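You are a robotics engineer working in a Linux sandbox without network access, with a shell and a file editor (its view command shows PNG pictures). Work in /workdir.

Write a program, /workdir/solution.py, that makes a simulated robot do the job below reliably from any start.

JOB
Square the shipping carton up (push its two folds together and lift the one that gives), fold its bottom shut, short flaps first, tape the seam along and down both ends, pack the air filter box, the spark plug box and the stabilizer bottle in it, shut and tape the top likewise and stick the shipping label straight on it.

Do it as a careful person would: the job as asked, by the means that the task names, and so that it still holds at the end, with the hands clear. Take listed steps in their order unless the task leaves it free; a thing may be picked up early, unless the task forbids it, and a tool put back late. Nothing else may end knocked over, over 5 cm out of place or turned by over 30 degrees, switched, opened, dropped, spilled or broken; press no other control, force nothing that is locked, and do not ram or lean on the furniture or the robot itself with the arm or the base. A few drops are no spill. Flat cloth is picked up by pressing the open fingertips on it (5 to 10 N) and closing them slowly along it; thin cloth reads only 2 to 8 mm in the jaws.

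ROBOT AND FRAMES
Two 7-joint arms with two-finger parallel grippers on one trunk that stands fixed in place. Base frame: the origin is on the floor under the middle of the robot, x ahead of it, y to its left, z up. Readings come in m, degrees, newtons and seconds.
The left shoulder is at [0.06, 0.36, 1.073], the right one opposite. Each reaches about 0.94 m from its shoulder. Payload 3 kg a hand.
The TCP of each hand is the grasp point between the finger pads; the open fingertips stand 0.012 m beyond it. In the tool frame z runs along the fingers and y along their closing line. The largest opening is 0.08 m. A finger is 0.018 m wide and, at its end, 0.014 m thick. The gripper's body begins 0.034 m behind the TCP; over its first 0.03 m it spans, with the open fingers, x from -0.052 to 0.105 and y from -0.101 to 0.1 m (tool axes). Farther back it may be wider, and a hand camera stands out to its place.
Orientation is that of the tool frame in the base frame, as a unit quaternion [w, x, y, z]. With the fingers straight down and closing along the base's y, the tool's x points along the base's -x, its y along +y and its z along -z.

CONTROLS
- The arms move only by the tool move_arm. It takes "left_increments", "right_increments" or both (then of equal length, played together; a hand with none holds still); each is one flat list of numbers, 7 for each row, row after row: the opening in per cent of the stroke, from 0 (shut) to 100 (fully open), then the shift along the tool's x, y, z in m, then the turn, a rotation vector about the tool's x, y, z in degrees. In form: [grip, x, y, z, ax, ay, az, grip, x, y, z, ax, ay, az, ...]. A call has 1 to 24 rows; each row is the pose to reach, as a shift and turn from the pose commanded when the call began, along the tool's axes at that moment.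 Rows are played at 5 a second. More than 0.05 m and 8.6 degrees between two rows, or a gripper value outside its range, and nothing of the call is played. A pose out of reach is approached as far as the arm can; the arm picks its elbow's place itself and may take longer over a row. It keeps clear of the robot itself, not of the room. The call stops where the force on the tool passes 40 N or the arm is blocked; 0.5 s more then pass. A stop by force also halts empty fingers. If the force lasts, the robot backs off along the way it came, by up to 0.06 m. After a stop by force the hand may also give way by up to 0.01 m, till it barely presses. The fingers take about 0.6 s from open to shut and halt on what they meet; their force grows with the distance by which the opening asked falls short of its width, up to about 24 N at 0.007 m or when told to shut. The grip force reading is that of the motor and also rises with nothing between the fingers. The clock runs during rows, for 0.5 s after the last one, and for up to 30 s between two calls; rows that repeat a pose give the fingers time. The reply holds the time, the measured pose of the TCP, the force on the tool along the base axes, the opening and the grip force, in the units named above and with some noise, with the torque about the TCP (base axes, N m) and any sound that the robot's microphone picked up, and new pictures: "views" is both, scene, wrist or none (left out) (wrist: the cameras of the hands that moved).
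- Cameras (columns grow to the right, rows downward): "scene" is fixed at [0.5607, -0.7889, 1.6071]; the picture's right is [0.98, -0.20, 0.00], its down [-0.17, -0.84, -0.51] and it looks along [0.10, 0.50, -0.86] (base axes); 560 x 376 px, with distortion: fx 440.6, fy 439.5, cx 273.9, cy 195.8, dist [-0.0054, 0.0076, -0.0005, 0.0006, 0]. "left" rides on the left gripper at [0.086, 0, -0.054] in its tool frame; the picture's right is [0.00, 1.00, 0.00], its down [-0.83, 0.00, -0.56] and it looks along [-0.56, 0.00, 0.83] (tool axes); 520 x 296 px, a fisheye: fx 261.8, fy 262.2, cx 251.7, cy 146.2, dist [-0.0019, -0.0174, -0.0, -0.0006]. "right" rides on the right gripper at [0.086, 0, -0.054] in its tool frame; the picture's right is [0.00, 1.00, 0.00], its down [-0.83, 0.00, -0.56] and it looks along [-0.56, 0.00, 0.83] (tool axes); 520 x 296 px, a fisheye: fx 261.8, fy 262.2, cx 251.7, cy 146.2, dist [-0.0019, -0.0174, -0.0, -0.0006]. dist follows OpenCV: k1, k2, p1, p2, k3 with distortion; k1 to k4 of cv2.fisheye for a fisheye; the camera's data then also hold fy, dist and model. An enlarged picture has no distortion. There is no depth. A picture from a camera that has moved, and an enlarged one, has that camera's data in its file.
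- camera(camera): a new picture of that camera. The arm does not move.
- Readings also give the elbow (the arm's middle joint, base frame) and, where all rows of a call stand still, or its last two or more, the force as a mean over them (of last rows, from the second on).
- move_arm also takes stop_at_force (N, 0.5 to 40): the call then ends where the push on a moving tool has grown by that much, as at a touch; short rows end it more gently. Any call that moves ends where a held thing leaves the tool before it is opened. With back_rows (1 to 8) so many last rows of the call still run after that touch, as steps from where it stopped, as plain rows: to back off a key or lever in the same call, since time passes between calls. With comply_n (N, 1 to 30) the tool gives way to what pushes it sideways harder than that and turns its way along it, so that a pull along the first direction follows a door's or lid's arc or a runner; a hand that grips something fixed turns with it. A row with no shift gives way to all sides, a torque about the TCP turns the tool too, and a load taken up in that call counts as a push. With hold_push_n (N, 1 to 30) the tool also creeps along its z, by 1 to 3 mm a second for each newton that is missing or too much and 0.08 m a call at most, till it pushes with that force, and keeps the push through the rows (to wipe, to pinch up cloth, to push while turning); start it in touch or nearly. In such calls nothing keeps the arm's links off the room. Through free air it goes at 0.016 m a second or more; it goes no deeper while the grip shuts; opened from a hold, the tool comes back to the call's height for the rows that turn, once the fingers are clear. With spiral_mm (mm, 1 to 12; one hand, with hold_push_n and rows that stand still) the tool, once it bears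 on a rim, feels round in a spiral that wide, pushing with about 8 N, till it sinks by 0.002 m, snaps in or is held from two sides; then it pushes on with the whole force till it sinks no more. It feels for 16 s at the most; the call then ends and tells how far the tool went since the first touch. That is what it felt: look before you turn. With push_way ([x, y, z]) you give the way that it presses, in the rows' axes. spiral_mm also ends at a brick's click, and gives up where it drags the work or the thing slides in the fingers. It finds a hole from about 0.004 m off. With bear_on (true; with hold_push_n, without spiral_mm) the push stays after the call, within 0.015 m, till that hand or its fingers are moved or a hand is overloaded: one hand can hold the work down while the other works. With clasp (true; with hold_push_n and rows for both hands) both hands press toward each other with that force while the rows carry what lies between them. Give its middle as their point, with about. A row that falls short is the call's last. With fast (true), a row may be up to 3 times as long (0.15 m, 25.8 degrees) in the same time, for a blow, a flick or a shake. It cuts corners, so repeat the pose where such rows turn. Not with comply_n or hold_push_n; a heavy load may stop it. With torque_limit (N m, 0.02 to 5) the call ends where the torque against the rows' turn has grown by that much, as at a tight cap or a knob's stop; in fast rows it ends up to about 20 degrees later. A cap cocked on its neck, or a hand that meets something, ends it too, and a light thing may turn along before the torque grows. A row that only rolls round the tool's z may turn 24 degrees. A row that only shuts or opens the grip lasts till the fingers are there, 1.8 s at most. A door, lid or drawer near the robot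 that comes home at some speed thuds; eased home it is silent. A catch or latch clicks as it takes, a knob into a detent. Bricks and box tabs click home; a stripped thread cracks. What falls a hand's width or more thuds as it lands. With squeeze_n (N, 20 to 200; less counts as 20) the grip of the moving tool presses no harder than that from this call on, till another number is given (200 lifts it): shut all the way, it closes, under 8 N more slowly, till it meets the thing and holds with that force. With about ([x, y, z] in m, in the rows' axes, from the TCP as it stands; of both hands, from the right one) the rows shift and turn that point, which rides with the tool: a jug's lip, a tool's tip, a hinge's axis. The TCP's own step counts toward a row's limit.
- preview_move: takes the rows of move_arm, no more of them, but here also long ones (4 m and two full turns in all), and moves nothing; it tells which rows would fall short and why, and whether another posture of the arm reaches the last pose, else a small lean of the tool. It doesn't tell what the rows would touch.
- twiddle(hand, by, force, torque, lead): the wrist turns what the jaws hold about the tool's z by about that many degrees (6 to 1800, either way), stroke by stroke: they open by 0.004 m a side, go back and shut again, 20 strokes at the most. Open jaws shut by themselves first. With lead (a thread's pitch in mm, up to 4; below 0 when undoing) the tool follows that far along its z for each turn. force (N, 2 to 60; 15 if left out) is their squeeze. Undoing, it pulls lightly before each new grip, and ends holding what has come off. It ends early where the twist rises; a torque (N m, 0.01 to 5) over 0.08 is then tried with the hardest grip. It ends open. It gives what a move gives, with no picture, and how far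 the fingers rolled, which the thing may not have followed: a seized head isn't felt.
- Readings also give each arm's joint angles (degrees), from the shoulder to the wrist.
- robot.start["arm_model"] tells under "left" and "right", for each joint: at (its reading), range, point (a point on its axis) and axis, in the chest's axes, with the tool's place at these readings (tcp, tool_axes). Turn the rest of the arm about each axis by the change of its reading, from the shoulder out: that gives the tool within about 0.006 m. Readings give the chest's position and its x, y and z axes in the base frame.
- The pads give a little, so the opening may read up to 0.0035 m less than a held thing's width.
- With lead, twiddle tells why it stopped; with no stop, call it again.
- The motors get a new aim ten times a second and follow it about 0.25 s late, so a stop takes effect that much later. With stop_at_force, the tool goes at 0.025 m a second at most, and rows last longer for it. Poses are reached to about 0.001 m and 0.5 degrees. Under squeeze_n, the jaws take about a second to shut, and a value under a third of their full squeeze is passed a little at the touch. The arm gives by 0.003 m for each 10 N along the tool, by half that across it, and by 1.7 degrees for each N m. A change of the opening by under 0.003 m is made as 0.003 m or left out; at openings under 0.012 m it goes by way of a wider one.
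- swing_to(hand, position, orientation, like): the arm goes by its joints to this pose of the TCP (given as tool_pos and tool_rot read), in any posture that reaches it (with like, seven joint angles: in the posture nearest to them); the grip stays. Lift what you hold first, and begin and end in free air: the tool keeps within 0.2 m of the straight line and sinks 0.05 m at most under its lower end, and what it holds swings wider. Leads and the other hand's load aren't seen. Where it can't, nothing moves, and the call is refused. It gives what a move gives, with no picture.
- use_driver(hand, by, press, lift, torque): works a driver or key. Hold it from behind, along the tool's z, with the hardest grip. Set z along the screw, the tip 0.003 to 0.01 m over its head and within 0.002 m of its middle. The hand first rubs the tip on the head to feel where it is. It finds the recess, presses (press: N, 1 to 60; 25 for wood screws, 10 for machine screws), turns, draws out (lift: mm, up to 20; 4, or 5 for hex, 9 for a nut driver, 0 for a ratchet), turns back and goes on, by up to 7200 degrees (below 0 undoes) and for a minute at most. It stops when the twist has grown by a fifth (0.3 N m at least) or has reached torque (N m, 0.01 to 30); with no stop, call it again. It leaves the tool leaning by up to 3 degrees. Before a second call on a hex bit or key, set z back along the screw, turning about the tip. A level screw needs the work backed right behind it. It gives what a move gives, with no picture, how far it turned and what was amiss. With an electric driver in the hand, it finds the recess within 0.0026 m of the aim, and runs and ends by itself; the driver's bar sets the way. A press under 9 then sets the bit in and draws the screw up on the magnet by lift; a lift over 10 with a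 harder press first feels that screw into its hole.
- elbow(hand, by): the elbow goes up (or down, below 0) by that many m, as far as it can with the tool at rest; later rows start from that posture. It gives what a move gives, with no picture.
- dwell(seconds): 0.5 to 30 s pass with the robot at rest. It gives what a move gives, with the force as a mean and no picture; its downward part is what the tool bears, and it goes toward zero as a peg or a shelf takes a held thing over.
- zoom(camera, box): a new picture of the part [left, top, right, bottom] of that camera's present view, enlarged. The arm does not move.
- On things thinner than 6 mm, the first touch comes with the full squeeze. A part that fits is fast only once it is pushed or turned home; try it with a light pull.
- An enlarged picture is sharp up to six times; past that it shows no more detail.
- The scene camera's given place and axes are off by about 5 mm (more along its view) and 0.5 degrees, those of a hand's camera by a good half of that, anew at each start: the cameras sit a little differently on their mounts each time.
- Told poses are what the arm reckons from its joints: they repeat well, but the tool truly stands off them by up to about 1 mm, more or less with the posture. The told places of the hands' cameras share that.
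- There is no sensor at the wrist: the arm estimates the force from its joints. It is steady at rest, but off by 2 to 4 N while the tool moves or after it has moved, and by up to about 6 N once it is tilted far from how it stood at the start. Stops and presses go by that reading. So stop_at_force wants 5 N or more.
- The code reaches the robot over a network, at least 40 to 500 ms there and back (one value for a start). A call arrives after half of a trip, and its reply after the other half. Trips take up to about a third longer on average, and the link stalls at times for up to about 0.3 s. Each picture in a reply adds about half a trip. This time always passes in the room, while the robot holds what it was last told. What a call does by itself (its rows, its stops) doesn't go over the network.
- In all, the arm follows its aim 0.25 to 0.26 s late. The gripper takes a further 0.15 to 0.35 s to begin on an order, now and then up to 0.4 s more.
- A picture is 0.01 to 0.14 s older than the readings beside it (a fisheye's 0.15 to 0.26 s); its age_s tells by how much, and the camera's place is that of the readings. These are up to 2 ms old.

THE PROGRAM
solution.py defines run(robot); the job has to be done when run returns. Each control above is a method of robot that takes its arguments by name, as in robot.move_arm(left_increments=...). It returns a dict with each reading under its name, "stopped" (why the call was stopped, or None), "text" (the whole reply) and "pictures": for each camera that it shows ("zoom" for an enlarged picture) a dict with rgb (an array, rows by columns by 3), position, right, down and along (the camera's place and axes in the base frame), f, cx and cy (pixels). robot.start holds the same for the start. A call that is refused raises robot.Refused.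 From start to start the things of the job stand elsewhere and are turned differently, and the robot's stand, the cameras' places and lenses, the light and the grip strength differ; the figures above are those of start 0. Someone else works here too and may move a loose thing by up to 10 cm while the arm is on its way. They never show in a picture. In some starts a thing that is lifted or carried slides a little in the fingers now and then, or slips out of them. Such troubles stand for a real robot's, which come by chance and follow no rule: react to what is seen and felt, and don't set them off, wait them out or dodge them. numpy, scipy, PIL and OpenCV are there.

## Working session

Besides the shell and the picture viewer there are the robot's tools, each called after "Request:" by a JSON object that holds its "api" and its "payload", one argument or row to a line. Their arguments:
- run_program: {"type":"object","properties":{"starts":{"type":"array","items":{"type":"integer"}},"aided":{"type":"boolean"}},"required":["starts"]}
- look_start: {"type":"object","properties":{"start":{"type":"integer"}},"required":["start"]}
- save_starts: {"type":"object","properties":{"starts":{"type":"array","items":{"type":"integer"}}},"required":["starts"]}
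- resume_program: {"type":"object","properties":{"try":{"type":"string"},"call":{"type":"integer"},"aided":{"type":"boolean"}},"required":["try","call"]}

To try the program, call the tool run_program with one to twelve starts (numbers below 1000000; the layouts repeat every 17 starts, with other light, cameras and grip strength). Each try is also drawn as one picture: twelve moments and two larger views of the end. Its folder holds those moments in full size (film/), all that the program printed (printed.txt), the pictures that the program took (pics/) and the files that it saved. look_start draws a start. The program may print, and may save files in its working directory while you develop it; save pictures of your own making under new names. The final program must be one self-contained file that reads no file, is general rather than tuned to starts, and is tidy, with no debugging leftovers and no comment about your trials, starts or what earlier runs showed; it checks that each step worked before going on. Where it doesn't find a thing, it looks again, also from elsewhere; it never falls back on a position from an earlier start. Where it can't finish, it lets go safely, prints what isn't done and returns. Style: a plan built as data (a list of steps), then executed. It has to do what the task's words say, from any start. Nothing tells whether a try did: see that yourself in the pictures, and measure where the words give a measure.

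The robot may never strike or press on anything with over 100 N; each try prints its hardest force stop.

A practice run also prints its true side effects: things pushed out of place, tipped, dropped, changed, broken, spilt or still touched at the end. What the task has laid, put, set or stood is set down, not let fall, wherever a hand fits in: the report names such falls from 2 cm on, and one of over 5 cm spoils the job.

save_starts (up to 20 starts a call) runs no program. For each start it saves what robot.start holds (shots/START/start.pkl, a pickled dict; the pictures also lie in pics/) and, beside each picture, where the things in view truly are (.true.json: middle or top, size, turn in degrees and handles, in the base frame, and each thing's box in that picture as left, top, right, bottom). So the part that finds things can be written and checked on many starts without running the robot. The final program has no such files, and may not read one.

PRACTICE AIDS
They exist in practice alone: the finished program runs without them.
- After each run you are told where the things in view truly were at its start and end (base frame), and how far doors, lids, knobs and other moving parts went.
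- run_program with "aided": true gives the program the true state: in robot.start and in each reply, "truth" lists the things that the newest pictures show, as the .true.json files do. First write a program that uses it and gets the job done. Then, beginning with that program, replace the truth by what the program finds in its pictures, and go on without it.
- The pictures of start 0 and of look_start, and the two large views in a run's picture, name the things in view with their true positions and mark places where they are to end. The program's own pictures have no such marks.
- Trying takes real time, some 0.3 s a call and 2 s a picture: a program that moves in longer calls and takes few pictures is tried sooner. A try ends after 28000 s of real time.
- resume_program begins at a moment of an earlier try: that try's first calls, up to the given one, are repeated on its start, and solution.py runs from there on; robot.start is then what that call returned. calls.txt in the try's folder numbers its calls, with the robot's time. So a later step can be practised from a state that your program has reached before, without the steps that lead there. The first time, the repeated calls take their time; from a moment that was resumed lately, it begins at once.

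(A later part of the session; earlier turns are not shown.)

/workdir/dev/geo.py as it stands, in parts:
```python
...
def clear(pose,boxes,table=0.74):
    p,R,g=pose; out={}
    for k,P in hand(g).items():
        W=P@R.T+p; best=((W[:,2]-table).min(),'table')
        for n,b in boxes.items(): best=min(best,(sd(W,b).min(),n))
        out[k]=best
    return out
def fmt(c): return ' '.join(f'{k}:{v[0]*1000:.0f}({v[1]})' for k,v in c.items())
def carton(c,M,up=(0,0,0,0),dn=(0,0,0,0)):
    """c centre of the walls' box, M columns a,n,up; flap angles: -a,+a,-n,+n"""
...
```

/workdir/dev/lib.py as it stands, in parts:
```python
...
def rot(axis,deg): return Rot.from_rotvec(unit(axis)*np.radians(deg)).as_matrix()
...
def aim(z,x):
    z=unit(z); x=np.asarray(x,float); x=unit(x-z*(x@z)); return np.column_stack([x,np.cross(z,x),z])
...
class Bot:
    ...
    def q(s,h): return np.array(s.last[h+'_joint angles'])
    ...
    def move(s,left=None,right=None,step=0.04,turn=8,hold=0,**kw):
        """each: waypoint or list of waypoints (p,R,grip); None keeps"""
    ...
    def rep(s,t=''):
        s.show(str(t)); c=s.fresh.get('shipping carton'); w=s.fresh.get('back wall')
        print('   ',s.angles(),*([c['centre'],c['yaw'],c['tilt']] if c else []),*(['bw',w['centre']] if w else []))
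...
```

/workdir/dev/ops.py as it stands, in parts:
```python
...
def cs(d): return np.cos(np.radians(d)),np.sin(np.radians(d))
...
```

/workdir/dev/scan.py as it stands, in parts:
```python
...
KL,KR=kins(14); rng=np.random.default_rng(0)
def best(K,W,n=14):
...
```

```bash
cd /workdir; cat dev/kin.py dev/geo.py dev/scan.py dev/mont.py; cat solution.py
```

```text
from lib import *
import pickle
def _rm(a,t):
    x,y,z=a; K=np.array([[0,-z,y],[z,0,-x],[-y,x,0]]); return np.eye(3)+np.sin(t)*K+(1-np.cos(t))*K@K
class Kin:
    def __init__(s,start,h):
        m=start['arm_model'][h]; s.h=h; s.q0=np.array(m['at']); s.lim=np.array(m['range']); o=np.array(start['chest position'])
        s.P=np.array(m['point'])+o; s.A=np.array([unit(a) for a in m['axis']]); s.t=np.array(m['tcp'])+o; s.R=np.array(m['tool_axes']).T
    def fk(s,q):
        R=np.eye(3); t=np.zeros(3); P=[];A=[]
        for p,a,d in zip(s.P,s.A,np.radians(q-s.q0)):
            P.append(R@p+t); A.append(R@a); M=_rm(a,d); t=R@(p-M@p)+t; R=R@M
        return R@s.t+t,R@s.R,np.array(P),np.array(A)
    def ik(s,p,R,q,n=60,w=0.15):
        q=np.array(q,float); mid=s.lim.mean(1); half=(s.lim[:,1]-s.lim[:,0])/2
        for i in range(n):
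            t,M,P,A=s.fk(q); e=np.r_[p-t,0.3*Rot.from_matrix(R@M.T).as_rotvec()]
            if np.linalg.norm(e)<2e-4 and i>3: break
            J=np.vstack([np.cross(A,t-P).T,0.3*A.T]); u=(q-mid)/half
            W=np.diag(1/(1+ (np.abs(u)>0.8)*((np.abs(u)-0.8)*25)**2))
            Ji=W@J.T@np.linalg.inv(J@W@J.T+1e-4*np.eye(6)); d=Ji@e+(np.eye(7)-Ji@J)@(-w*u**7)
            d*=min(1,0.25/(np.abs(d).max()+1e-9)); q=np.clip(q+np.degrees(d),s.lim[:,0]+1,s.lim[:,1]-1)
        t,M,_,_=s.fk(q); return q,np.linalg.norm(p-t),ang(R,M)
    def track(s,poses,q):
        out=[]; p0,R0,_,_=s.fk(np.array(q,float))
        for p,R in poses:
            p=np.array(p,float); n=int(max(np.linalg.norm(p-p0)/0.04,ang(R,R0)/10))+1; rv=Rot.from_matrix(R0.T@R).as_rotvec(); worst=0
            for k in range(1,n+1):
                q,ep,er=s.ik(p0+(p-p0)*k/n,R0@Rot.from_rotvec(rv*k/n).as_matrix(),q,20); worst=max(worst,ep+er*0.003)
            out.append((q.copy(),ep,er,worst)); p0,R0=p,R
        return out
    def margin(s,q): return np.minimum(q-s.lim[:,0],s.lim[:,1]-q).min()
def kins(n=16):
    st=pickle.load(open(f'/workdir/shots/{n}/start.pkl','rb')); return Kin(st,'left'),Kin(st,'right')
from lib import *
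def _hull(c0,c1,n=0.008):
    """sample the surface of a frustum between two rectangles (x0,x1,y0,y1,z)"""
    P=[]; nz=max(2,int(abs(c1[4]-c0[4])/n)+2)
    for k,s in enumerate(np.linspace(0,1,nz)):
        x0,x1,y0,y1,z=np.array(c0)*(1-s)+np.array(c1)*s
        xs=np.linspace(x0,x1,max(2,int((x1-x0)/n)+2)); ys=np.linspace(y0,y1,max(2,int((y1-y0)/n)+2))
        for i,x in enumerate(xs):
            for j,y in enumerate(ys):
                if k in(0,nz-1) or i in(0,len(xs)-1) or j in(0,len(ys)-1): P.append((x,y,z))
    return np.array(P)
_c={}
def hand(grip):
    if grip in _c: return _c[grip]
    g=grip*0.0004; parts={}
    f=np.vstack([_hull((-.009,.009,g,g+.014,.0123),(-.009,.009,g,g+.014,-.006),0.003)])
    k=np.vstack([_hull((-.009,.009,g+.008,g+.014,-.006),(-.0105,.0105,g+.012,g+.026,-.024),0.004),_hull((-.0105,.0105,g+.012,g+.026,-.024),(-.0105,.0105,g+.012,g+.026,-.034),0.004)])
    parts['tip']=np.vstack([f,f*[1,-1,1]]); parts['finger']=np.vstack([k,k*[1,-1,1]])
    parts['body']=np.vstack([_hull((-.016,.016,-.096,.096,-.034),(-.021,.021,-.102,.102,-.05),0.005),_hull((-.021,.021,-.102,.102,-.05),(-.027,.027,-.1,.1,-.11)),_hull((-.03,.03,-.1,.1,-.11),(-.03,.03,-.1,.1,-.15))])
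    parts['box']=_hull((-.052,-.028,-.04,.04,-.042),(-.052,-.028,-.04,.04,-.085))
    cube=_hull((-.013,.013,-.013,.013,.013),(-.013,.013,-.013,.013,-.013),0.005)@rot(Y,-34).T+[.093,0,-.065]
    parts['cam']=np.vstack([cube,np.linspace([.03,0,-.092],[.09,0,-.066],10)])
    t=np.linspace(0,2*np.pi,24,endpoint=False)
    parts['wrist']=np.array([(.047*np.cos(a),.047*np.sin(a),z) for a in t for z in np.arange(-.11,-.26,-.01)])
    _c[grip]=parts; return parts
def sd(P,box):
    c,R,h=box; d=np.abs((P-c)@R)-h
    return np.linalg.norm(np.maximum(d,0),axis=1)+np.minimum(d.max(1),0)
def clear(pose,boxes,table=0.74):
    p,R,g=pose; out={}
    for k,P in hand(g).items():
        W=P@R.T+p; best=((W[:,2]-table).min(),'table')
        for n,b in boxes.items(): best=min(best,(sd(W,b).min(),n))
        out[k]=best
    return out
def fmt(c): return ' '.join(f'{k}:{v[0]*1000:.0f}({v[1]})' for k,v in c.items())
def carton(c,M,up=(0,0,0,0),dn=(0,0,0,0)):
    """c centre of the walls' box, M columns a,n,up; flap angles: -a,+a,-n,+n"""
    a,n,u=M.T; t=0.0033; B={}
    for s in(-1,1):
        B[f'wa{s}']=(c+s*(0.11+t/2)*a,M,np.array([t/2,0.075,0.0445])); B[f'wn{s}']=(c+s*(0.075+t/2)*n,M,np.array([0.11,t/2,0.0505]))
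    for e,A,tag in((1,up,'U'),(-1,dn,'D')):
        if A is None: continue
        for i,(o,w,hd,hw,hz,L) in enumerate([(-a,n,.11,.072,.0445,.078),(a,n,.11,.072,.0445,.078),(-n,a,.075,.107,.0505,.076),(n,a,.075,.107,.0505,.076)]):
            th=np.radians(A[i]); d=e*u*np.cos(th)-o*np.sin(th); m=o*np.cos(th)+e*u*np.sin(th)
            B[f'{tag}{i}']=(c+hd*o+e*hz*u+d*L/2+m*t/2,np.column_stack([d,m,w]),np.array([L/2,t/2,hw]))
    return B
import sys; sys.path.insert(0,'/workdir/dev')
from ops import *
from kin import *
KL,KR=kins(14); rng=np.random.default_rng(0)
def best(K,W,n=14):
    out=[]
    for i in range(n):
        q=K.q0 if i==0 else K.lim.mean(1)+rng.uniform(-.35,.35,7)*(K.lim[:,1]-K.lim[:,0])
        q,ep,er=K.ik(W[0][0],W[0][1],q,80)
        if ep>0.002 or er>1: continue
        tr=K.track([(w[0],w[1]) for w in W],q)
        out.append((round(max(t[1]+t[2]*.003 for t in tr)*300),-min(K.margin(t[0]) for t in tr),i,tr))
    if not out: return 'none'
    e,m,i,tr=min(out,key=lambda o:o[:3]); return f"{e/.3:4.0f}/{-m:3.0f} {tr[0][0].round()} {tr[-1][0].round()}"
if __name__=='__main__':
 for top in(0.85,):
  for cx,cy in((0.70,-0.22),(0.66,-0.28)):
   for yaw in(15,0,-15,-30):
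    for gam in(0,20):
     for be0 in(-10,10):
      a=rot(Z,yaw)@X; t=-a; c=np.array([cx,cy,top]); gr=gun_grasp(gam)
      W=[gun_pose(c+t*s+Z*h,t,be,gr) for s,h,be in[(-.14,-.04,be0),(-.126,.012,be0),(0,.012,-20),(.126,.012,-55),(.126,-.045,-60),(.126,-.045,-40)]]
      print(top,cx,cy,yaw,gam,be0,best(KR,W,10))
import sys,glob,cv2,numpy as np
# mont.py run pattern [cols] [width] [from] [to]
run=glob.glob(f'/workdir/runs/{sys.argv[1]}*')[0]; pat=sys.argv[2] if len(sys.argv)>2 else ''
cols=int(sys.argv[3]) if len(sys.argv)>3 else 3; w=int(sys.argv[4]) if len(sys.argv)>4 else 560
fs=sorted(f for p in pat.split(',') for f in glob.glob(f'{run}/pics/*{p}*.png')) if pat!='film' else sorted(glob.glob(f'{run}/film/*.png'))
fs=fs[int(sys.argv[5]) if len(sys.argv)>5 else 0:int(sys.argv[6]) if len(sys.argv)>6 else None]
h=w*376//560; ims=[]
for f in fs:
    im=cv2.imread(f); k=min(w/im.shape[1],h/im.shape[0]); im=cv2.resize(im,None,fx=k,fy=k,interpolation=cv2.INTER_AREA if k<1 else cv2.INTER_CUBIC)[:h,:w]
    g=np.percentile(im,97); im=np.clip(im*min(2.0,max(1,215/max(g,1))),0,255).astype(np.uint8)
    o=np.zeros((h,w,3),np.uint8); o[:im.shape[0],:im.shape[1]]=im; cv2.putText(o,f.split('/')[-1][:-4],(3,14),0,0.45,(0,255,255),1); ims.append(o)
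while len(ims)%cols: ims.append(np.zeros((h,w,3),np.uint8))
cv2.imwrite('/workdir/v/a.png',np.vstack([np.hstack(ims[i:i+cols]) for i in range(0,len(ims),cols)])); print(len(fs))
import sys,time; sys.path.insert(0,'/workdir/dev')
from ops import *
def run(robot):
    b=Bot(robot); b.grip={'left':100,'right':100}
    c0=np.array([0.660,-0.250,0.7922]); y0=-90; c1=np.array([0.68,-0.25,0.7922]); y1=0
    p,R=b.cmd['left']
    b.move(left=[(p+0.1*Z+0.05*Y,R),(np.array([0.55,0.05,1.08]),DOWN)],right=[(b.cmd['right'][0]+0.12*Z,None),flap_pinch(c0,y0,-1,50,0.06)]); b.rep('above')
    b.move(right=[flap_pinch(c0,y0,-1,50)]*2+[flap_pinch(c0,y0,-1,0)]*5+[flap_pinch(c0,y0,-1,0,0.004)],step=0.02)
    b.move(right=[flap_pinch(c0+(c1-c0)*f,y0+(y1-y0)*f,-1,0,0.004) for f in np.linspace(0,1,11)]+[flap_pinch(c1,y1,-1,0)],turn=5,hold=1)
    b.move(right=[flap_pinch(c1,y1,-1,50)]*3+[flap_pinch(c1,y1,-1,50,0.06)],hold=1,views='both'); b.rep('free')
    a=X
    ths=[0,5,10,15,20,30,40,50,60,70,76]; rs=np.interp(ths,[0,76],[.06,.05]); lams=np.interp(ths,[0,76],[50,40])
    L=long_path(c1,a,1,ths,rs,lams); Rr=long_path(c1,a,-1,ths,rs,lams)
    b.move(left=[sh(L[0],0.04*Y+0.1*Z),sh(L[0],0.02*Y)],right=[sh(Rr[0],-0.04*Y+0.1*Z),sh(Rr[0],-0.02*Y)],hold=1,views='both'); b.rep('pre')
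    for i in(1,2,3,4,5,6,8,10):
        b.move(left=L[i],right=Rr[i],step=0.005,hold=1,views='wrist'); b.rep(ths[i])
        if abs(b.force('left')[1])>25: break
    b.move(left=sh(L[-1],0.08*Y+0.08*Z),right=sh(Rr[-1],-0.08*Y+0.08*Z),step=0.02,hold=2,views='both'); b.rep('free')
```

```bash
cd /workdir; ls shots/14 shots/14/pics; python3 - <<'E'
import json,glob
for f in sorted(glob.glob('shots/14/pics/*.true.json')):
    print(f)
    t=json.load(open(f))
    print(json.dumps(t)[:5000])
    break
E
cat runs/046_start14/solution.py; cat runs/047_start14/solution.py
```

```text
shots/14:
pics
start.pkl

shots/14/pics:
000_left.json
000_left.png
000_left.true.json
000_right.json
000_right.png
000_right.true.json
000_scene.json
000_scene.png
000_scene.true.json
shots/14/pics/000_left.true.json
{"time_s": 0.0, "things": [{"name": "shipping carton", "centre": [0.665, -0.193, 0.742], "size": [0.22, 0.101, 0.004], "yaw": -93.0, "tilt": 0, "foot_top_z": [0.74, 0.743], "box": [26, 61, 98, 121]}, {"name": "air filter box", "centre": [0.626, 0.103, 0.756], "size": [0.115, 0.054, 0.032], "yaw": 55.0, "tilt": 0, "foot_top_z": [0.74, 0.772], "box": [128, 27, 210, 100]}, {"name": "shipping carton inside", "top": [0.62, -0.191, 0.818], "size": [0.208, 0.138], "yaw": -93.0}, {"name": "spark plug box", "centre": [0.751, 0.049, 0.753], "size": [0.09, 0.026, 0.026], "yaw": 20.0, "tilt": 0, "foot_top_z": [0.74, 0.766], "box": [134, 104, 172, 154]}, {"name": "stabilizer bottle", "centre": [0.834, 0.151, 0.779], "size": [0.042, 0.042, 0.079], "yaw": 73.0, "tilt": 0, "foot_top_z": [0.74, 0.819], "box": [196, 154, 220, 193]}, {"name": "shipping label", "centre": [0.865, 0.033, 0.815], "size": [0.076, 0.114, 0.0], "yaw": -108.0, "tilt": 0, "foot_top_z": [0.814, 0.816], "box": [130, 169, 172, 219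]}, {"name": "shipping carton back bottom flap", "centre": [0.568, -0.338, 0.751], "handles": [[0.537, -0.373, 0.751]], "moves": "turns", "axis": [-0.05, -1.0, 0.0], "pivot": [0.607, -0.34, 0.751], "now": 0.0, "shut_open": [90.0, 0.0], "box": [-26, 32, 39, 93]}, {"name": "shipping carton front bottom flap", "centre": [0.576, -0.189, 0.742], "handles": [[0.548, -0.152, 0.742]], "moves": "turns", "axis": [0.05, 1.0, 0.0], "pivot": [0.614, -0.191, 0.742], "now": 0.0, "shut_open": [90.0, 0.0], "box": [3, 20, 91, 86]}, {"name": "shipping carton left bottom flap", "centre": [0.581, -0.154, 0.748], "handles": [[0.551, -0.176, 0.749]], "moves": "turns", "axis": [-0.05, -1.0, 0.03], "pivot": [0.62, -0.156, 0.748], "now": 0.0, "shut_open": [90.0, 0.0], "box": [19, 25, 89, 84]}, {"name": "shipping carton back wall", "centre": [0.657, -0.343, 0.751], "moves": "turns", "axis": [-1.0, 0.05, 0.0], "pivot": [0.652, -0.453, 0.749], "now": 178.0, "shut_open": [90.0, 0.0], "box": [-18, 66, 48, 125]}, {"name": "shipping carton right bottom flap", "centre": [0.571, -0.374, 0.744], "handles": [[0.542, -0.348, 0.744]], "moves": "turns", "axis": [0.05, 1.0, -0.03], "pivot": [0.609, -0.376, 0.744], "now": -0.0, "shut_open": [90.0, 0.0]}, {"name": "shipping carton left wall", "centre": [0.666, -0.158, 0.748], "moves": "turns", "axis": [-1.0, 0.05, 0.0], "pivot": [0.663, -0.233, 0.749], "now": 2.0, "shut_open": [90.0, 0.0], "box": [27, 65, 97, 120]}, {"name": "shipping carton right wall", "centre": [0.655, -0.378, 0.744], "moves": "turns", "axis": [-1.0, 0.05, 0.0], "pivot": [0.659, -0.303, 0.743], "now": 2.0, "shut_open": [90.0, 0.0]}, {"name": "shipping carton back top flap", "centre": [0.746, -0.347, 0.751], "handles": [[0.776, -0.349, 0.751]], "moves": "turns", "axis": [0.05, 1.0, 0.0], "pivot":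 [0.708, -0.345, 0.751], "now": 0.0, "shut_open": [90.0, 0.0], "box": [-5, 113, 52, 146]}, {"name": "shipping carton front top flap", "centre": [0.753, -0.198, 0.742], "handles": [[0.783, -0.199, 0.742]], "moves": "turns", "axis": [-0.05, -1.0, 0.0], "pivot": [0.715, -0.196, 0.742], "now": 0.0, "shut_open": [90.0, 0.0], "box": [41, 114, 101, 146]}, {"name": "shipping carton left top flap", "centre": [0.751, -0.162, 0.748], "handles": [[0.781, -0.164, 0.748]], "moves": "turns", "axis": [0.05, 1.0, -0.03], "pivot": [0.713, -0.16, 0.748], "now": 0.0, "shut_open": [90.0, 0.0], "box": [42, 112, 101, 146]}]}
import sys,time; sys.path.insert(0,'/workdir/dev')
from ops import *
def run(robot):
    b=Bot(robot); b.grip={'left':50,'right':100}
    M0=np.column_stack([X,-Y,-Z]); M1=rot(Y,90)@M0; c1=np.array([0.671,-0.25,0.853])
    p=35; z=X*cs(p)[0]-Z*cs(p)[1]; Rp=aim(z,Z); P=c1+[-0.1265+0.013,0.0767,0.06]
    M2=rot(Z,90)@rot(Y,90)@M1; pb=cpath(c1,M1,np.array([0.66,-0.25,0.79]),M2,n=14); W=held(pb,P,Rp,0)
    b.move(left=(b.cmd['left'][0]+[-0.05,0.1,0.1],None,60))
    b.swing('left',P+[-0.07,0.08,0.10],Rp,like=[50,38,0,100,-80,40,-60]); b.show('swing'); print(b.q('left'))
    b.move(left=(P-0.05*z,Rp,60),hold=2,views='wrist'); b.brief('left'); print(b.q('left'))
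    b.move(left=(P,Rp,60),step=0.02,hold=1); b.move(left=(P,Rp,0),hold=4,views='both'); b.rep('pinch')
    for k in(1,5,9,13):
        b.move(left=W[k:k+4],step=0.02,turn=5,hold=1,views='both'); b.rep(k)
    b.move(left=[(W[-1][0],W[-1][1],50)]*3+[(W[-1][0]-0.06*W[-1][1][:,2],W[-1][1],50)],hold=2,views='both'); b.rep('free'); print(b.q('left'))
import sys,time; sys.path.insert(0,'/workdir/dev')
from ops import *
def run(robot):
    b=Bot(robot); b.grip={'left':50,'right':100}
    c=np.array([0.660,-0.249,0.7922]); a=-Y
    def P(s,ths): return short_path(c,a,s,ths,np.interp(ths,[0,60,135],[.062,.05,.04]),np.interp(ths,[0,135],[45,25]),dn=-0.015)
    L,R=P(-1,[0])[0],P(1,[0])[0]
    b.move(left=[(b.cmd['left'][0]+[0,0.1,0.08],None,100),sh(L,0.06*Y+0.1*Z),sh(L,0.015*Y)],right=[(b.cmd['right'][0],),sh(R,-0.06*Y+0.1*Z),sh(R,-0.015*Y)],hold=1); b.rep('pre'); print(b.q('left'),b.q('right'))
    up=list(np.linspace(0,112,12))
    b.move(left=P(-1,up),right=P(1,up),step=0.01,hold=1,views='wrist'); b.rep('112')
    for T in(0,0,0,15,30,60,120):
        for k in range(0,T,30): b.dwell(min(30,T))
        ths=[112,90,70,50]
        b.move(left=P(-1,ths),right=P(1,ths),step=0.02,hold=4,views='wrist'); print('T',T,b.angles())
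        b.move(left=P(-1,ths[::-1]),right=P(1,ths[::-1]),step=0.02,hold=1,views='wrist'); print('   in',b.angles())
```

View /workdir/start0/pics/000_scene.png

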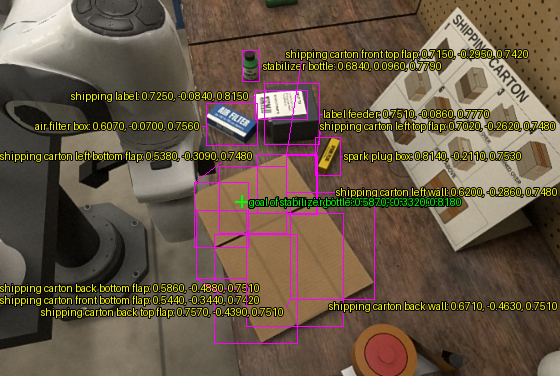

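```bash
cd /workdir; cat >> dev/ops.py <<'E'
def end_pinch(c,a,sa,sn,th,r,p,depth,g,dz=0.0,out=0.0):
    """fingers on the end sa of long flap sn; r = height of the lowest finger corner over the hinge"""
    n=np.cross(Z,a); o=sn*n; e=sa*a; d=Z*cs(th)[0]-o*cs(th)[1]; m=o*cs(th)[0]+Z*cs(th)[1]
    H=c+0.075*o+0.0505*Z+(0.107-depth+out)*e+dz*Z
    return (H+(r+0.0123*cs(p)[1]+0.009*cs(p)[0])*d+0.00165*m,aim(-e*cs(p)[0]-d*cs(p)[1],d),g)
E
cat > /tmp/t1.py <<'E'
import sys; sys.path.insert(0,'/workdir/dev')
from scan import *
from geo import *
a=-Y; n=np.cross(Z,a); c=np.array([0.66,-0.25,0.7922]); M=np.column_stack([a,n,Z])
for p in (20,30,40):
  for depth in (0.010,0.015,0.02):
    for th,r in((25,0.001),(35,0.001),(65,0.04)):
        B=carton(c,M,up=(90,90,th,th),dn=None); 
        for k in('U2','U3'): B.pop(k)
        w=end_pinch(c,a,-1,-1,th,r,p,depth,4); B2={k:v for k,v in B.items() if k[0]=='w' and k[1]=='a'}
        print(p,depth,th,fmt(clear(w,B2)))
for cz in(0.7922,0.8665):
 c=np.array([0.66,-0.25,cz])
 for p in(30,40):
  for h,K,sa in(('L',KL,-1),('R',KR,1)):
    for sn in(-1,1):
        W=[end_pinch(c,a,sa,sn,th,r,p,0.013,0) for th,r in[(0,.04),(0,0),(30,0),(30,.04),(65,.04),(35,.04)]]
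        print(cz,p,h,sn,best(K,W,6))
        s=1 if h=='L' else -1
        W=[end_pinch(c+[0.04*f,0,0],rot(Z,s*90*f)@a,sa,sn,35,.04,p,0.013,0) for f in(0,.33,.66,1)]
        print('      yaw',best(K,W,6))
E
time python3 /tmp/t1.py
```

```text
20 0.01 25 tip:8(wa-1) finger:6(wa-1) body:11(wa-1) box:33(wa-1) cam:95(wa-1) wrist:93(wa-1)
20 0.01 35 tip:6(wa-1) finger:3(wa-1) body:10(wa-1) box:33(wa-1) cam:87(wa-1) wrist:89(wa-1)
20 0.01 65 tip:14(wa-1) finger:8(wa-1) body:10(wa-1) box:33(wa-1) cam:59(wa-1) wrist:81(wa-1)
20 0.015 25 tip:11(wa-1) finger:6(wa-1) body:6(wa-1) box:28(wa-1) cam:91(wa-1) wrist:89(wa-1)
20 0.015 35 tip:10(wa-1) finger:2(wa-1) body:5(wa-1) box:28(wa-1) cam:86(wa-1) wrist:84(wa-1)
20 0.015 65 tip:16(wa-1) finger:6(wa-1) body:5(wa-1) box:28(wa-1) cam:58(wa-1) wrist:76(wa-1)
20 0.02 25 tip:16(wa-1) finger:6(wa-1) body:2(wa-1) box:23(wa-1) cam:89(wa-1) wrist:84(wa-1)
20 0.02 35 tip:15(wa-1) finger:1(wa-1) body:0(wa-1) box:23(wa-1) cam:84(wa-1) wrist:80(wa-1)
20 0.02 65 tip:19(wa-1) finger:4(wa-1) body:0(wa-1) box:23(wa-1) cam:57(wa-1) wrist:71(wa-1)
30 0.01 25 tip:10(wa-1) finger:10(wa-1) body:8(wa-1) box:34(wa-1) cam:98(wa-1) wrist:94(wa-1)
30 0.01 35 tip:7(wa-1) finger:6(wa-1) body:5(wa-1) box:34(wa-1) cam:90(wa-1) wrist:87(wa-1)
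30 0.01 65 tip:15(wa-1) finger:10(wa-1) body:5(wa-1) box:34(wa-1) cam:59(wa-1) wrist:72(wa-1)
30 0.015 25 tip:12(wa-1) finger:10(wa-1) body:5(wa-1) box:29(wa-1) cam:96(wa-1) wrist:89(wa-1)
30 0.015 35 tip:10(wa-1) finger:6(wa-1) body:0(wa-1) box:29(wa-1) cam:89(wa-1) wrist:82(wa-1)
30 0.015 65 tip:16(wa-1) finger:8(wa-1) body:0(wa-1) box:29(wa-1) cam:59(wa-1) wrist:67(wa-1)
30 0.02 25 tip:16(wa-1) finger:11(wa-1) body:0(wa-1) box:24(wa-1) cam:94(wa-1) wrist:85(wa-1)
30 0.02 35 tip:15(wa-1) finger:6(wa-1) body:-1(wa-1) box:24(wa-1) cam:87(wa-1) wrist:78(wa-1)
30 0.02 65 tip:19(wa-1) finger:7(wa-1) body:-1(wa-1) box:24(wa-1) cam:59(wa-1) wrist:63(wa-1)
40 0.01 25 tip:11(wa-1) finger:12(wa-1) body:7(wa-1) box:35(wa-1) cam:102(wa-1) wrist:94(wa-1)
40 0.01 35 tip:8(wa-1) finger:9(wa-1) body:-1(wa-1) box:34(wa-1) cam:93(wa-1) wrist:85(wa-1)
40 0.01 65 tip:15(wa-1) finger:12(wa-1) body:-1(wa-1) box:34(wa-1) cam:61(wa-1) wrist:61(wa-1)
40 0.015 25 tip:14(wa-1) finger:13(wa-1) body:4(wa-1) box:30(wa-1) cam:100(wa-1) wrist:91(wa-1)
40 0.015 35 tip:11(wa-1) finger:9(wa-1) body:-1(wa-1) box:29(wa-1) cam:92(wa-1) wrist:81(wa-1)
40 0.015 65 tip:17(wa-1) finger:10(wa-1) body:-1(wa-1) box:29(wa-1) cam:63(wa-1) wrist:57(wa-1)
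40 0.02 25 tip:17(wa-1) finger:15(wa-1) body:1(wa-1) box:26(wa-1) cam:99(wa-1) wrist:87(wa-1)
40 0.02 35 tip:15(wa-1) finger:10(wa-1) body:-2(wa-1) box:24(wa-1) cam:91(wa-1) wrist:77(wa-1)
40 0.02 65 tip:20(wa-1) finger:9(wa-1) body:-2(wa-1) box:24(wa-1) cam:65(wa-1) wrist:53(wa-1)
0.7922 30 L -1   10/  1 [16. 41. 28. 99. 81. 30. 52.] [ 43.  51. -16.  82.  90.  72.  92.]
      yaw   53/  1 [20. 51. 16. 83. 68. 57. 94.] [ 73.  84. -42.  29. 152. -29. 118.]
0.7922 30 L 1    0/ 31 [20. 63. 19. 61. 58. 43. 76.] [ 9. 61. 42. 77. 78. 13. 14.]
      yaw  123/  1 [-109.  -67.  126.   82.  136.   59.   30.] [-103.  -79.  143.   44.  140.  -32.   71.]
0.7922 30 R -1    0/ 26 [ 34.  38. -55. 120.  80.  97.  28.] [ 23.  51. -48.  97.  74. 114.  63.]
      yaw   20/  1 [-10.  38.  -6. 100.  52.  94.  71.] [ 94.  52. -70. 139. 163.  45.  97.]
0.7922 30 R 1    0/ 50 [-12.  45.  -1.  86.  60.  80.  49.] [-18.  35.   7. 107.  76.  65.   3.]
      yaw    0/  4 [ 30.  50. -52. 107. 104.  95.   3.] [101.  92. -70. 131. 153.  17.  89.]
0.7922 40 L -1   10/  1 [ -22.   91.   78.   99.  -74.   30. -204.] [ -15.   97.   85.   79.  -41.   54. -208.]
      yaw   40/  6 [-116.  -65.  128.   76.  105.   92.  100.] [-112.  -76.  156.   35.  147.  -26.  113.]
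0.7922 40 L 1    0/ 14 [24. 62. 15. 59. 47. 43. 87.] [15. 58. 37. 78. 73.  4. 24.]
      yaw  147/  1 [15. 58. 37. 78. 74.  4. 24.] [ 71.  74. -26.  42. 139. -32.  67.]
0.7922 40 R -1    0/ 24 [ 20.  24. -34. 123.  65.  74.  35.] [ 17.  44. -37.  96.  59. 104.  67.]
      yaw    0/ 12 [-8. 37. -6. 98. 44. 92. 74.] [ 83.  35. -64. 137. 152.  40.  91.]
0.7922 40 R 1    0/ 54 [-9. 41. -1. 89. 53. 72. 52.] [-18.  31.   9. 112.  77.  52.   4.]
      yaw    0/  8 [ 28.  40. -43. 111.  98.  75.   3.] [ 94.  75. -67. 128. 137.   6.  90.]
0.8665 30 L -1   20/  1 [ 18.  33.  25. 102.  78.  33.  61.] [ 47.  44. -22.  84.  89.  75.  97.]
      yaw    3/  2 [ -20.   96.   88.   88.  -40.   44. -207.] [  96.   81.  -68.   78.   39.    6. -103.]
0.8665 30 L 1    0/ 38 [20. 55. 18. 64. 57. 45. 81.] [10. 51. 39. 81. 76. 15. 23.]
      yaw  137/  1 [15. 49. 31. 81. 82. 19. 22.] [ 76.  72. -37.  43. 141. -32.  65.]
0.8665 30 R -1    0/ 20 [-10.  15.  -7. 122.  60.  79.  41.] [ 14.  36. -36.  99.  63. 108.  71.]
      yaw    0/  6 [  9.  34. -30. 100.  60. 106.  72.] [103.  45. -82. 140. 158.  39. 100.]
0.8665 30 R 1    0/ 57 [-11.  38.  -3.  87.  60.  83.  53.] [-15.  27.   3. 109.  75.  68.   9.]
      yaw    0/ 12 [-136.  -59.  106.  109.  115.  110.   12.] [-77. -83. 102. 135. 142.  17.  88.]
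0.8665 40 L -1    0/  4 [ -23.   89.   86.  100.  -73.   37. -201.] [ -16.   94.   90.   80.  -42.   57. -205.]
      yaw    0/  4 [ -16.   94.   90.   80.  -42.   57. -205.] [  88.   66.  -50.   80.   29.    2. -112.]
0.8665 40 L 1    0/ 16 [25. 55. 11. 61. 47. 47. 92.] [25. 46. 20. 81. 78. 13. 34.]
      yaw  180/  1 [18. 48. 30. 82. 69.  8. 37.] [ 68.  68. -22.  40. 137. -31.  61.]
0.8665 40 R -1    0/ 21 [ -7.  11.  -6. 124.  54.  71.  46.] [ 18.  37. -39.  96.  56. 107.  72.]
      yaw    0/ 14 [-7. 30. -7. 98. 44. 97. 79.] [ 63.   9. -46. 134. 150.  21.  72.]
0.8665 40 R 1    0/ 52 [-34.  38.  30.  91.  34.  68.  65.] [-50.  30.  46. 115.  58.  42.  17.]
      yaw    0/ 20 [ 54.  74. -87. 115. 127. 112.  20.] [ 95.  59. -72. 129. 129.  -0.  83.]
real	0m5.868s
user	0m5.913s
sys	0m0.055s
```

```bash
cd /workdir; cat > solution.py <<'E'
import sys,time; sys.path.insert(0,'/workdir/dev')
from ops import *
def run(robot):
    b=Bot(robot); b.grip={'left':100,'right':100}
    c=np.array([0.660,-0.250,0.7922]); a=-Y
    def W(*L): return dict(left=[end_pinch(c,a,-1,1,th,r,30,0.012,g,out=o) for th,r,g,o in L],right=[end_pinch(c,a,1,-1,th,r,30,0.012,g,out=o) for th,r,g,o in L])
    b.move(left=(b.cmd['left'][0]+0.06*Z+0.08*Y,None),right=(b.cmd['right'][0]+0.06*Z-0.08*Y,None))
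    b.move(**W((0,0.06,45,0.06),(0,0.04,45,0.04)),hold=1,views='both'); b.rep('pre'); print(b.q('left'),b.q('right'))
    b.move(**W((0,0.03,45,0.0),(0,0.001,45,0)),step=0.01,hold=1,views='both'); b.rep('low')
    b.move(**W((0,0.001,0,0)),hold=4,views='both'); b.rep('shut')
    for th in(8,16,24,32):
        b.move(**W((th,0.001,0,0)),turn=3,hold=1,views='wrist'); b.rep(th)
    b.move(**W((32,0.001,18,0)),hold=3,views='wrist'); b.rep('loose')
    b.move(**W((32,0.045,18,0)),step=0.015,hold=1,views='wrist'); b.rep('up')
    b.move(**W((32,0.045,0,0)),hold=3,views='both'); b.rep('shut')
    b.move(**W(*[(t,0.045,0,0) for t in(40,50,60,68)]),turn=5,hold=10,views='both'); b.rep('68'); print(b.q('left'),b.q('right'))
    b.move(**W(*[(t,0.045,0,0) for t in(60,50,38)]),turn=5,hold=1,views='wrist'); b.rep('38')
    b.move(**W(*[(38,0.045,40,0)]*3,(38,0.045,40,0.06)),hold=1,views='both'); b.rep('free')
E
```

```text
(no output)
```

Request:
{"api": "resume_program", "payload": {
  "try": "047_start14",
  "call": 161,
  "aided": true
}}

```text
start 14: the program ran to its end; ended at 422 s after 14 calls; force stops 2, the hardest at 48 N; side effects: none; picture: runs/049_start14/film.png
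truly, at the start (base frame, m): shipping carton middle [0.665, -0.193, 0.742], turned -93.0 degrees; air filter box middle [0.626, 0.103, 0.756], turned 55.0 degrees; shipping carton inside top [0.62, -0.191, 0.818], turned -93.0 degrees; spark plug box middle [0.751, 0.049, 0.753], turned 20.0 degrees; stabilizer bottle middle [0.834, 0.151, 0.779], turned 73.0 degrees; shipping label middle [0.865, 0.033, 0.815], turned -108.0 degrees; shipping carton back bottom flap middle [0.568, -0.338, 0.751], turned to 0.0 degrees (shut 90.0, open 0.0); shipping carton front bottom flap middle [0.576, -0.189, 0.742], turned to 0.0 degrees (shut 90.0, open 0.0); shipping carton left bottom flap middle [0.581, -0.154, 0.748], turned to 0.0 degrees (shut 90.0, open 0.0); shipping carton back wall middle [0.657, -0.343, 0.751], turned to 178.0 degrees (shut 90.0, open 0.0); shipping carton right bottom flap middle [0.571, -0.374, 0.744], turned to -0.0 degrees (shut 90.0, open 0.0); shipping carton left wall middle [0.666, -0.158, 0.748], turned to 2.0 degrees (shut 90.0, open 0.0); shipping carton right wall middle [0.655, -0.378, 0.744], turned to 2.0 degrees (shut 90.0, open 0.0); shipping carton back top flap middle [0.746, -0.347, 0.751], turned to 0.0 degrees (shut 90.0, open 0.0); shipping carton front top flap middle [0.753, -0.198, 0.742], turned to 0.0 degrees (shut 90.0, open 0.0); shipping carton left top flap middle [0.751, -0.162, 0.748], turned to 0.0 degrees (shut 90.0, open 0.0)
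truly, at the end (base frame, m): shipping carton middle [0.734, -0.232, 0.792], turned -76.0 degrees; air filter box middle [0.626, 0.103, 0.756], turned 55.0 degrees; stabilizer bottle middle [0.834, 0.151, 0.779], turned 73.0 degrees; shipping label middle [0.865, 0.033, 0.815], turned -108.0 degrees; shipping carton right top flap middle [0.677, -0.323, 0.848], turned to 76.6 degrees (shut 90.0, open 0.0); shipping carton left top flap middle [0.641, -0.178, 0.848], turned to 76.6 degrees (shut 90.0, open 0.0); shipping carton right wall middle [0.686, -0.359, 0.792], turned to 89.9 degrees (shut 90.0, open 0.0); shipping carton left wall middle [0.632, -0.142, 0.792], turned to 89.9 degrees (shut 90.0, open 0.0); shipping carton back top flap middle [0.592, -0.267, 0.88], turned to 11.6 degrees (shut 90.0, open 0.0); shipping carton front top flap middle [0.726, -0.233, 0.88], turned to 11.7 degrees (shut 90.0, open 0.0); shipping carton back wall middle [0.585, -0.269, 0.792], turned to 90.1 degrees (shut 90.0, open 0.0); shipping carton right bottom flap middle [0.677, -0.322, 0.745], turned to 89.8 degrees (shut 90.0, open 0.0); shipping carton left bottom flap middle [0.641, -0.179, 0.745], turned to 89.8 degrees (shut 90.0, open 0.0); label feeder middle [0.889, 0.025, 0.777], turned -108.0 degrees; red tape gun middle [0.801, -0.509, 0.769], turned 1.0 degrees; carton leaflet middle [1.103, -0.222, 0.873], turned -93.0 degrees
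truly, parts that move: shipping carton back bottom flap turns from 90 (shut) to 0 (open) degrees: 0 at the start, 0 to 90.1 on the way, 90.1 at the end; shipping carton front bottom flap turns from 90 (shut) to 0 (open) degrees: 0 at the start, 0 to 90.1 on the way, 90.1 at the end; shipping carton left bottom flap turns from 90 (shut) to 0 (open) degrees: 0 at the start, 0 to 89.8 on the way, 89.8 at the end; shipping carton back wall turns from 90 (shut) to 0 (open) degrees: 178 at the start, 90.1 to 178 on the way, 90.1 at the end; shipping carton right bottom flap turns from 90 (shut) to 0 (open) degrees: -0 at the start, -0 to 89.8 on the way, 89.8 at the end; shipping carton left wall turns from 90 (shut) to 0 (open) degrees: 2 at the start, 2 to 89.9 on the way, 89.9 at the end; shipping carton right wall turns from 90 (shut) to 0 (open) degrees: 2 at the start, 2 to 89.9 on the way, 89.9 at the end; shipping carton back top flap turns from 90 (shut) to 0 (open) degrees: 0 at the start, 0 to 30.6 on the way, 11.6 at the end
9.8 | l [ 0.7314 -0.1542  0.8577] e1/1 F[3.6 4.4 2.2] g3.4 | r [ 0.5893 -0.3461  0.8569] e1/1 F[-2.1 -3.   2.8] g3.4
    bbf=90 btf=23 bw=90 fbf=90 ftf=22 lbf=90 ltf=94 lw=90 rbf=90 rtf=96 rw=90 [0.737, -0.25, 0.793] -90.0 90 bw [0.583, -0.251, 0.793]
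32 t=411.3 | l [ 0.7292 -0.1537  0.8565] e2/1 F[3.8 4.6 0.7] g3.4 | r [ 0.5915 -0.3459  0.8562] e1/1 F[-0.9 -2.7  2.5] g3.4
    bbf=90 btf=31 bw=90 fbf=90 ftf=30 lbf=90 ltf=100 lw=90 rbf=90 rtf=101 rw=90 [0.737, -0.25, 0.792] -90.0 90 bw [0.583, -0.251, 0.793]
loose t=413.1 | l [ 0.73   -0.1534  0.8592] e4/0 F[4.9 5.6 4.5] g13.9 | r [ 0.591  -0.3457  0.8579] e2/0 F[-2.  -2.6  5.6] g13.9
    bbf=90 btf=12 bw=90 fbf=90 ftf=11 lbf=90 ltf=100 lw=90 rbf=90 rtf=103 rw=90 [0.737, -0.248, 0.792] -88.0 90 bw [0.584, -0.252, 0.792]
up t=414.6 | l [ 0.705  -0.1552  0.8941] e1/0 F[1.4 3.5 0. ] g14.5 | r [ 0.615  -0.3445  0.8935] e1/1 F[ 0.  -1.3  1. ] g14.5
    bbf=90 btf=12 bw=90 fbf=90 ftf=12 lbf=90 ltf=77 lw=90 rbf=90 rtf=77 rw=90 [0.735, -0.232, 0.792] -77.0 90 bw [0.585, -0.266, 0.792]
shut t=416.6 | l [ 0.706  -0.1551  0.8932] e1/1 F[3.7 1.3 0.3] g9.9 | r [ 0.6145 -0.3434  0.8936] e2/1 F[-1.4  0.6  2.5] g9.9
    bbf=90 btf=13 bw=90 fbf=90 ftf=13 lbf=90 ltf=77 lw=90 rbf=90 rtf=77 rw=90 [0.735, -0.231, 0.792] -77.0 90 bw [0.585, -0.265, 0.792]
68 t=418.4 | l [ 0.6971 -0.1462  0.89  ] e0/0 F[-0.6  6.1  7.6] g17.5 | r [ 0.6344 -0.3458  0.8896] e0/0 F[-5.2 -4.3 28.5] g20.3 STOP stopped in row 6 (right hand): the force on the tool passed its limit at 48 N (the readings are from after the stop); the commanded pose is now the measured one
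    bbf=90 btf=14 bw=90 fbf=90 ftf=14 lbf=90 ltf=78 lw=90 rbf=90 rtf=78 rw=90 [0.737, -0.217, 0.792] -69.0 90 bw [0.593, -0.273, 0.792]
[ -9.6  88.9  80.4  86.   41.1 -14.5   0.9] [ -0.2  51.9 -21.2  82.   59.9 114.6  87.4]
38 t=419.9 | l [ 0.697  -0.1488  0.8882] e0/0 F[3.  3.1 5.1] g20.8 | r [ 0.6313 -0.3472  0.8888] e0/0 F[-1.2 -2.1  5.9] g18.7 STOP stopped in row 4 (right hand): the force on the tool passed its limit at 42 N (the readings are from after the stop); the commanded pose is now the measured one
    bbf=90 btf=14 bw=90 fbf=90 ftf=14 lbf=90 ltf=78 lw=90 rbf=90 rtf=78 rw=90 [0.736, -0.22, 0.792] -70.0 90 bw [0.592, -0.274, 0.792]
free t=422.1 | l [ 0.6998 -0.0956  0.8898] e1/2 F[0.2 3.3 0.2] g31.8 | r [ 0.6203 -0.4044  0.89  ] e1/2 F[ 0.2 -1.3  2.2] g31.6
    btf=12 bw=90 ftf=12 lbf=90 ltf=77 lw=90 rbf=90 rtf=77 rw=90 [0.734, -0.232, 0.792] -76.0 90 bw [0.585, -0.269, 0.792]
```

```bash
cd /workdir; cat runs/049_start14/printed.txt | head -20; python3 dev/mont.py 049 scene 3 560
```

```text
pre t=400.9 | l [ 0.7367 -0.1151  0.8962] e0/0 F[0.8 1.3 0.2] g36.4 | r [ 0.5837 -0.3856  0.8968] e1/0 F[ 1.4 -0.1  1.7] g36.2
    bbf=90 btf=-0 bw=90 ftf=1 lbf=90 ltf=67 lw=90 rbf=90 rtf=67 rw=90 [0.737, -0.25, 0.792] -90.0 90 bw [0.584, -0.25, 0.792]
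[ 6.3 61.9 35.  70.4 44.  37.8 76.4] [  4.8  28.2 -26.6 117.5  65.2  85.5  30.9]
low t=403.4 | l [ 0.7368 -0.1545  0.8584] e1/0 F[0.9 2.9 3.4] g36.4 | r [ 0.5833 -0.3454  0.8581] e1/0 F[ 1.6 -1.6  5.8] g36.2
    bbf=90 btf=-0 bw=90 fbf=90 ftf=1 lbf=90 ltf=80 lw=90 rbf=90 rtf=82 rw=90 [0.737, -0.25, 0.792] -90.0 90 bw [0.584, -0.25, 0.792]
shut t=405.5 | l [ 0.7372 -0.1539  0.8583] e1/0 F[1.1 3.3 4.4] g3.3 | r [ 0.5835 -0.3457  0.8578] e1/0 F[ 2.2 -1.9  5.2] g3.4
    bbf=90 btf=-0 bw=90 fbf=90 ftf=-0 lbf=90 ltf=81 lw=90 rbf=90 rtf=83 rw=90 [0.737, -0.25, 0.792] -90.0 90 bw [0.583, -0.251, 0.792]
8 t=407.0 | l [ 0.7352 -0.154   0.8581] e1/0 F[0.8 3.5 3.6] g3.3 | r [ 0.5853 -0.3452  0.8576] e0/1 F[-0.5 -2.2  3.2] g3.4
    bbf=90 btf=7 bw=90 fbf=90 ftf=7 lbf=90 ltf=84 lw=90 rbf=90 rtf=87 rw=90 [0.737, -0.251, 0.792] -90.0 90 bw [0.583, -0.25, 0.792]
16 t=408.4 | l [ 0.7334 -0.1536  0.858 ] e2/1 F[2.  3.1 3.2] g3.4 | r [ 0.5875 -0.3453  0.8576] e0/1 F[ 0.1 -1.9  2. ] g3.4
    bbf=90 btf=15 bw=90 fbf=90 ftf=14 lbf=90 ltf=89 lw=90 rbf=90 rtf=92 rw=90 [0.737, -0.25, 0.792] -90.0 90 bw [0.583, -0.25, 0.793]
24 t=409.8 | l [ 0.7314 -0.1542  0.8577] e1/1 F[3.6 4.4 2.2] g3.4 | r [ 0.5893 -0.3461  0.8569] e1/1 F[-2.1 -3.   2.8] g3.4
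    bbf=90 btf=23 bw=90 fbf=90 ftf=22 lbf=90 ltf=94 lw=90 rbf=90 rtf=96 rw=90 [0.737, -0.25, 0.793] -90.0 90 bw [0.583, -0.251, 0.793]
32 t=411.3 | l [ 0.7292 -0.1537  0.8565] e2/1 F[3.8 4.6 0.7] g3.4 | r [ 0.5915 -0.3459  0.8562] e1/1 F[-0.9 -2.7  2.5] g3.4
    bbf=90 btf=31 bw=90 fbf=90 ftf=30 lbf=90 ltf=100 lw=90 rbf=90 rtf=101 rw=90 [0.737, -0.25, 0.792] -90.0 90 bw [0.583, -0.251, 0.793]
loose t=413.1 | l [ 0.73   -0.1534  0.8592] e4/0 F[4.9 5.6 4.5] g13.9 | r [ 0.591  -0.3457  0.8579] e2/0 F[-2.  -2.6  5.6] g13.9
    bbf=90 btf=12 bw=90 fbf=90 ftf=11 lbf=90 ltf=100 lw=90 rbf=90 rtf=103 rw=90 [0.737, -0.248, 0.792] -88.0 90 bw [0.584, -0.252, 0.792]
up t=414.6 | l [ 0.705  -0.1552  0.8941] e1/0 F[1.4 3.5 0. ] g14.5 | r [ 0.615  -0.3445  0.8935] e1/1 F[ 0.  -1.3  1. ] g14.5
    bbf=90 btf=12 bw=90 fbf=90 ftf=12 lbf=90 ltf=77 lw=90 rbf=90 rtf=77 rw=90 [0.735, -0.232, 0.792] -77.0 90 bw [0.585, -0.266, 0.792]
shut t=416.6 | l [ 0.706  -0.1551  0.8932] e1/1 F[3.7 1.3 0.3] g9.9 | r [ 0.6145 -0.3434  0.8936] e2/1 F[-1.4  0.6  2.5] g9.9
6
```

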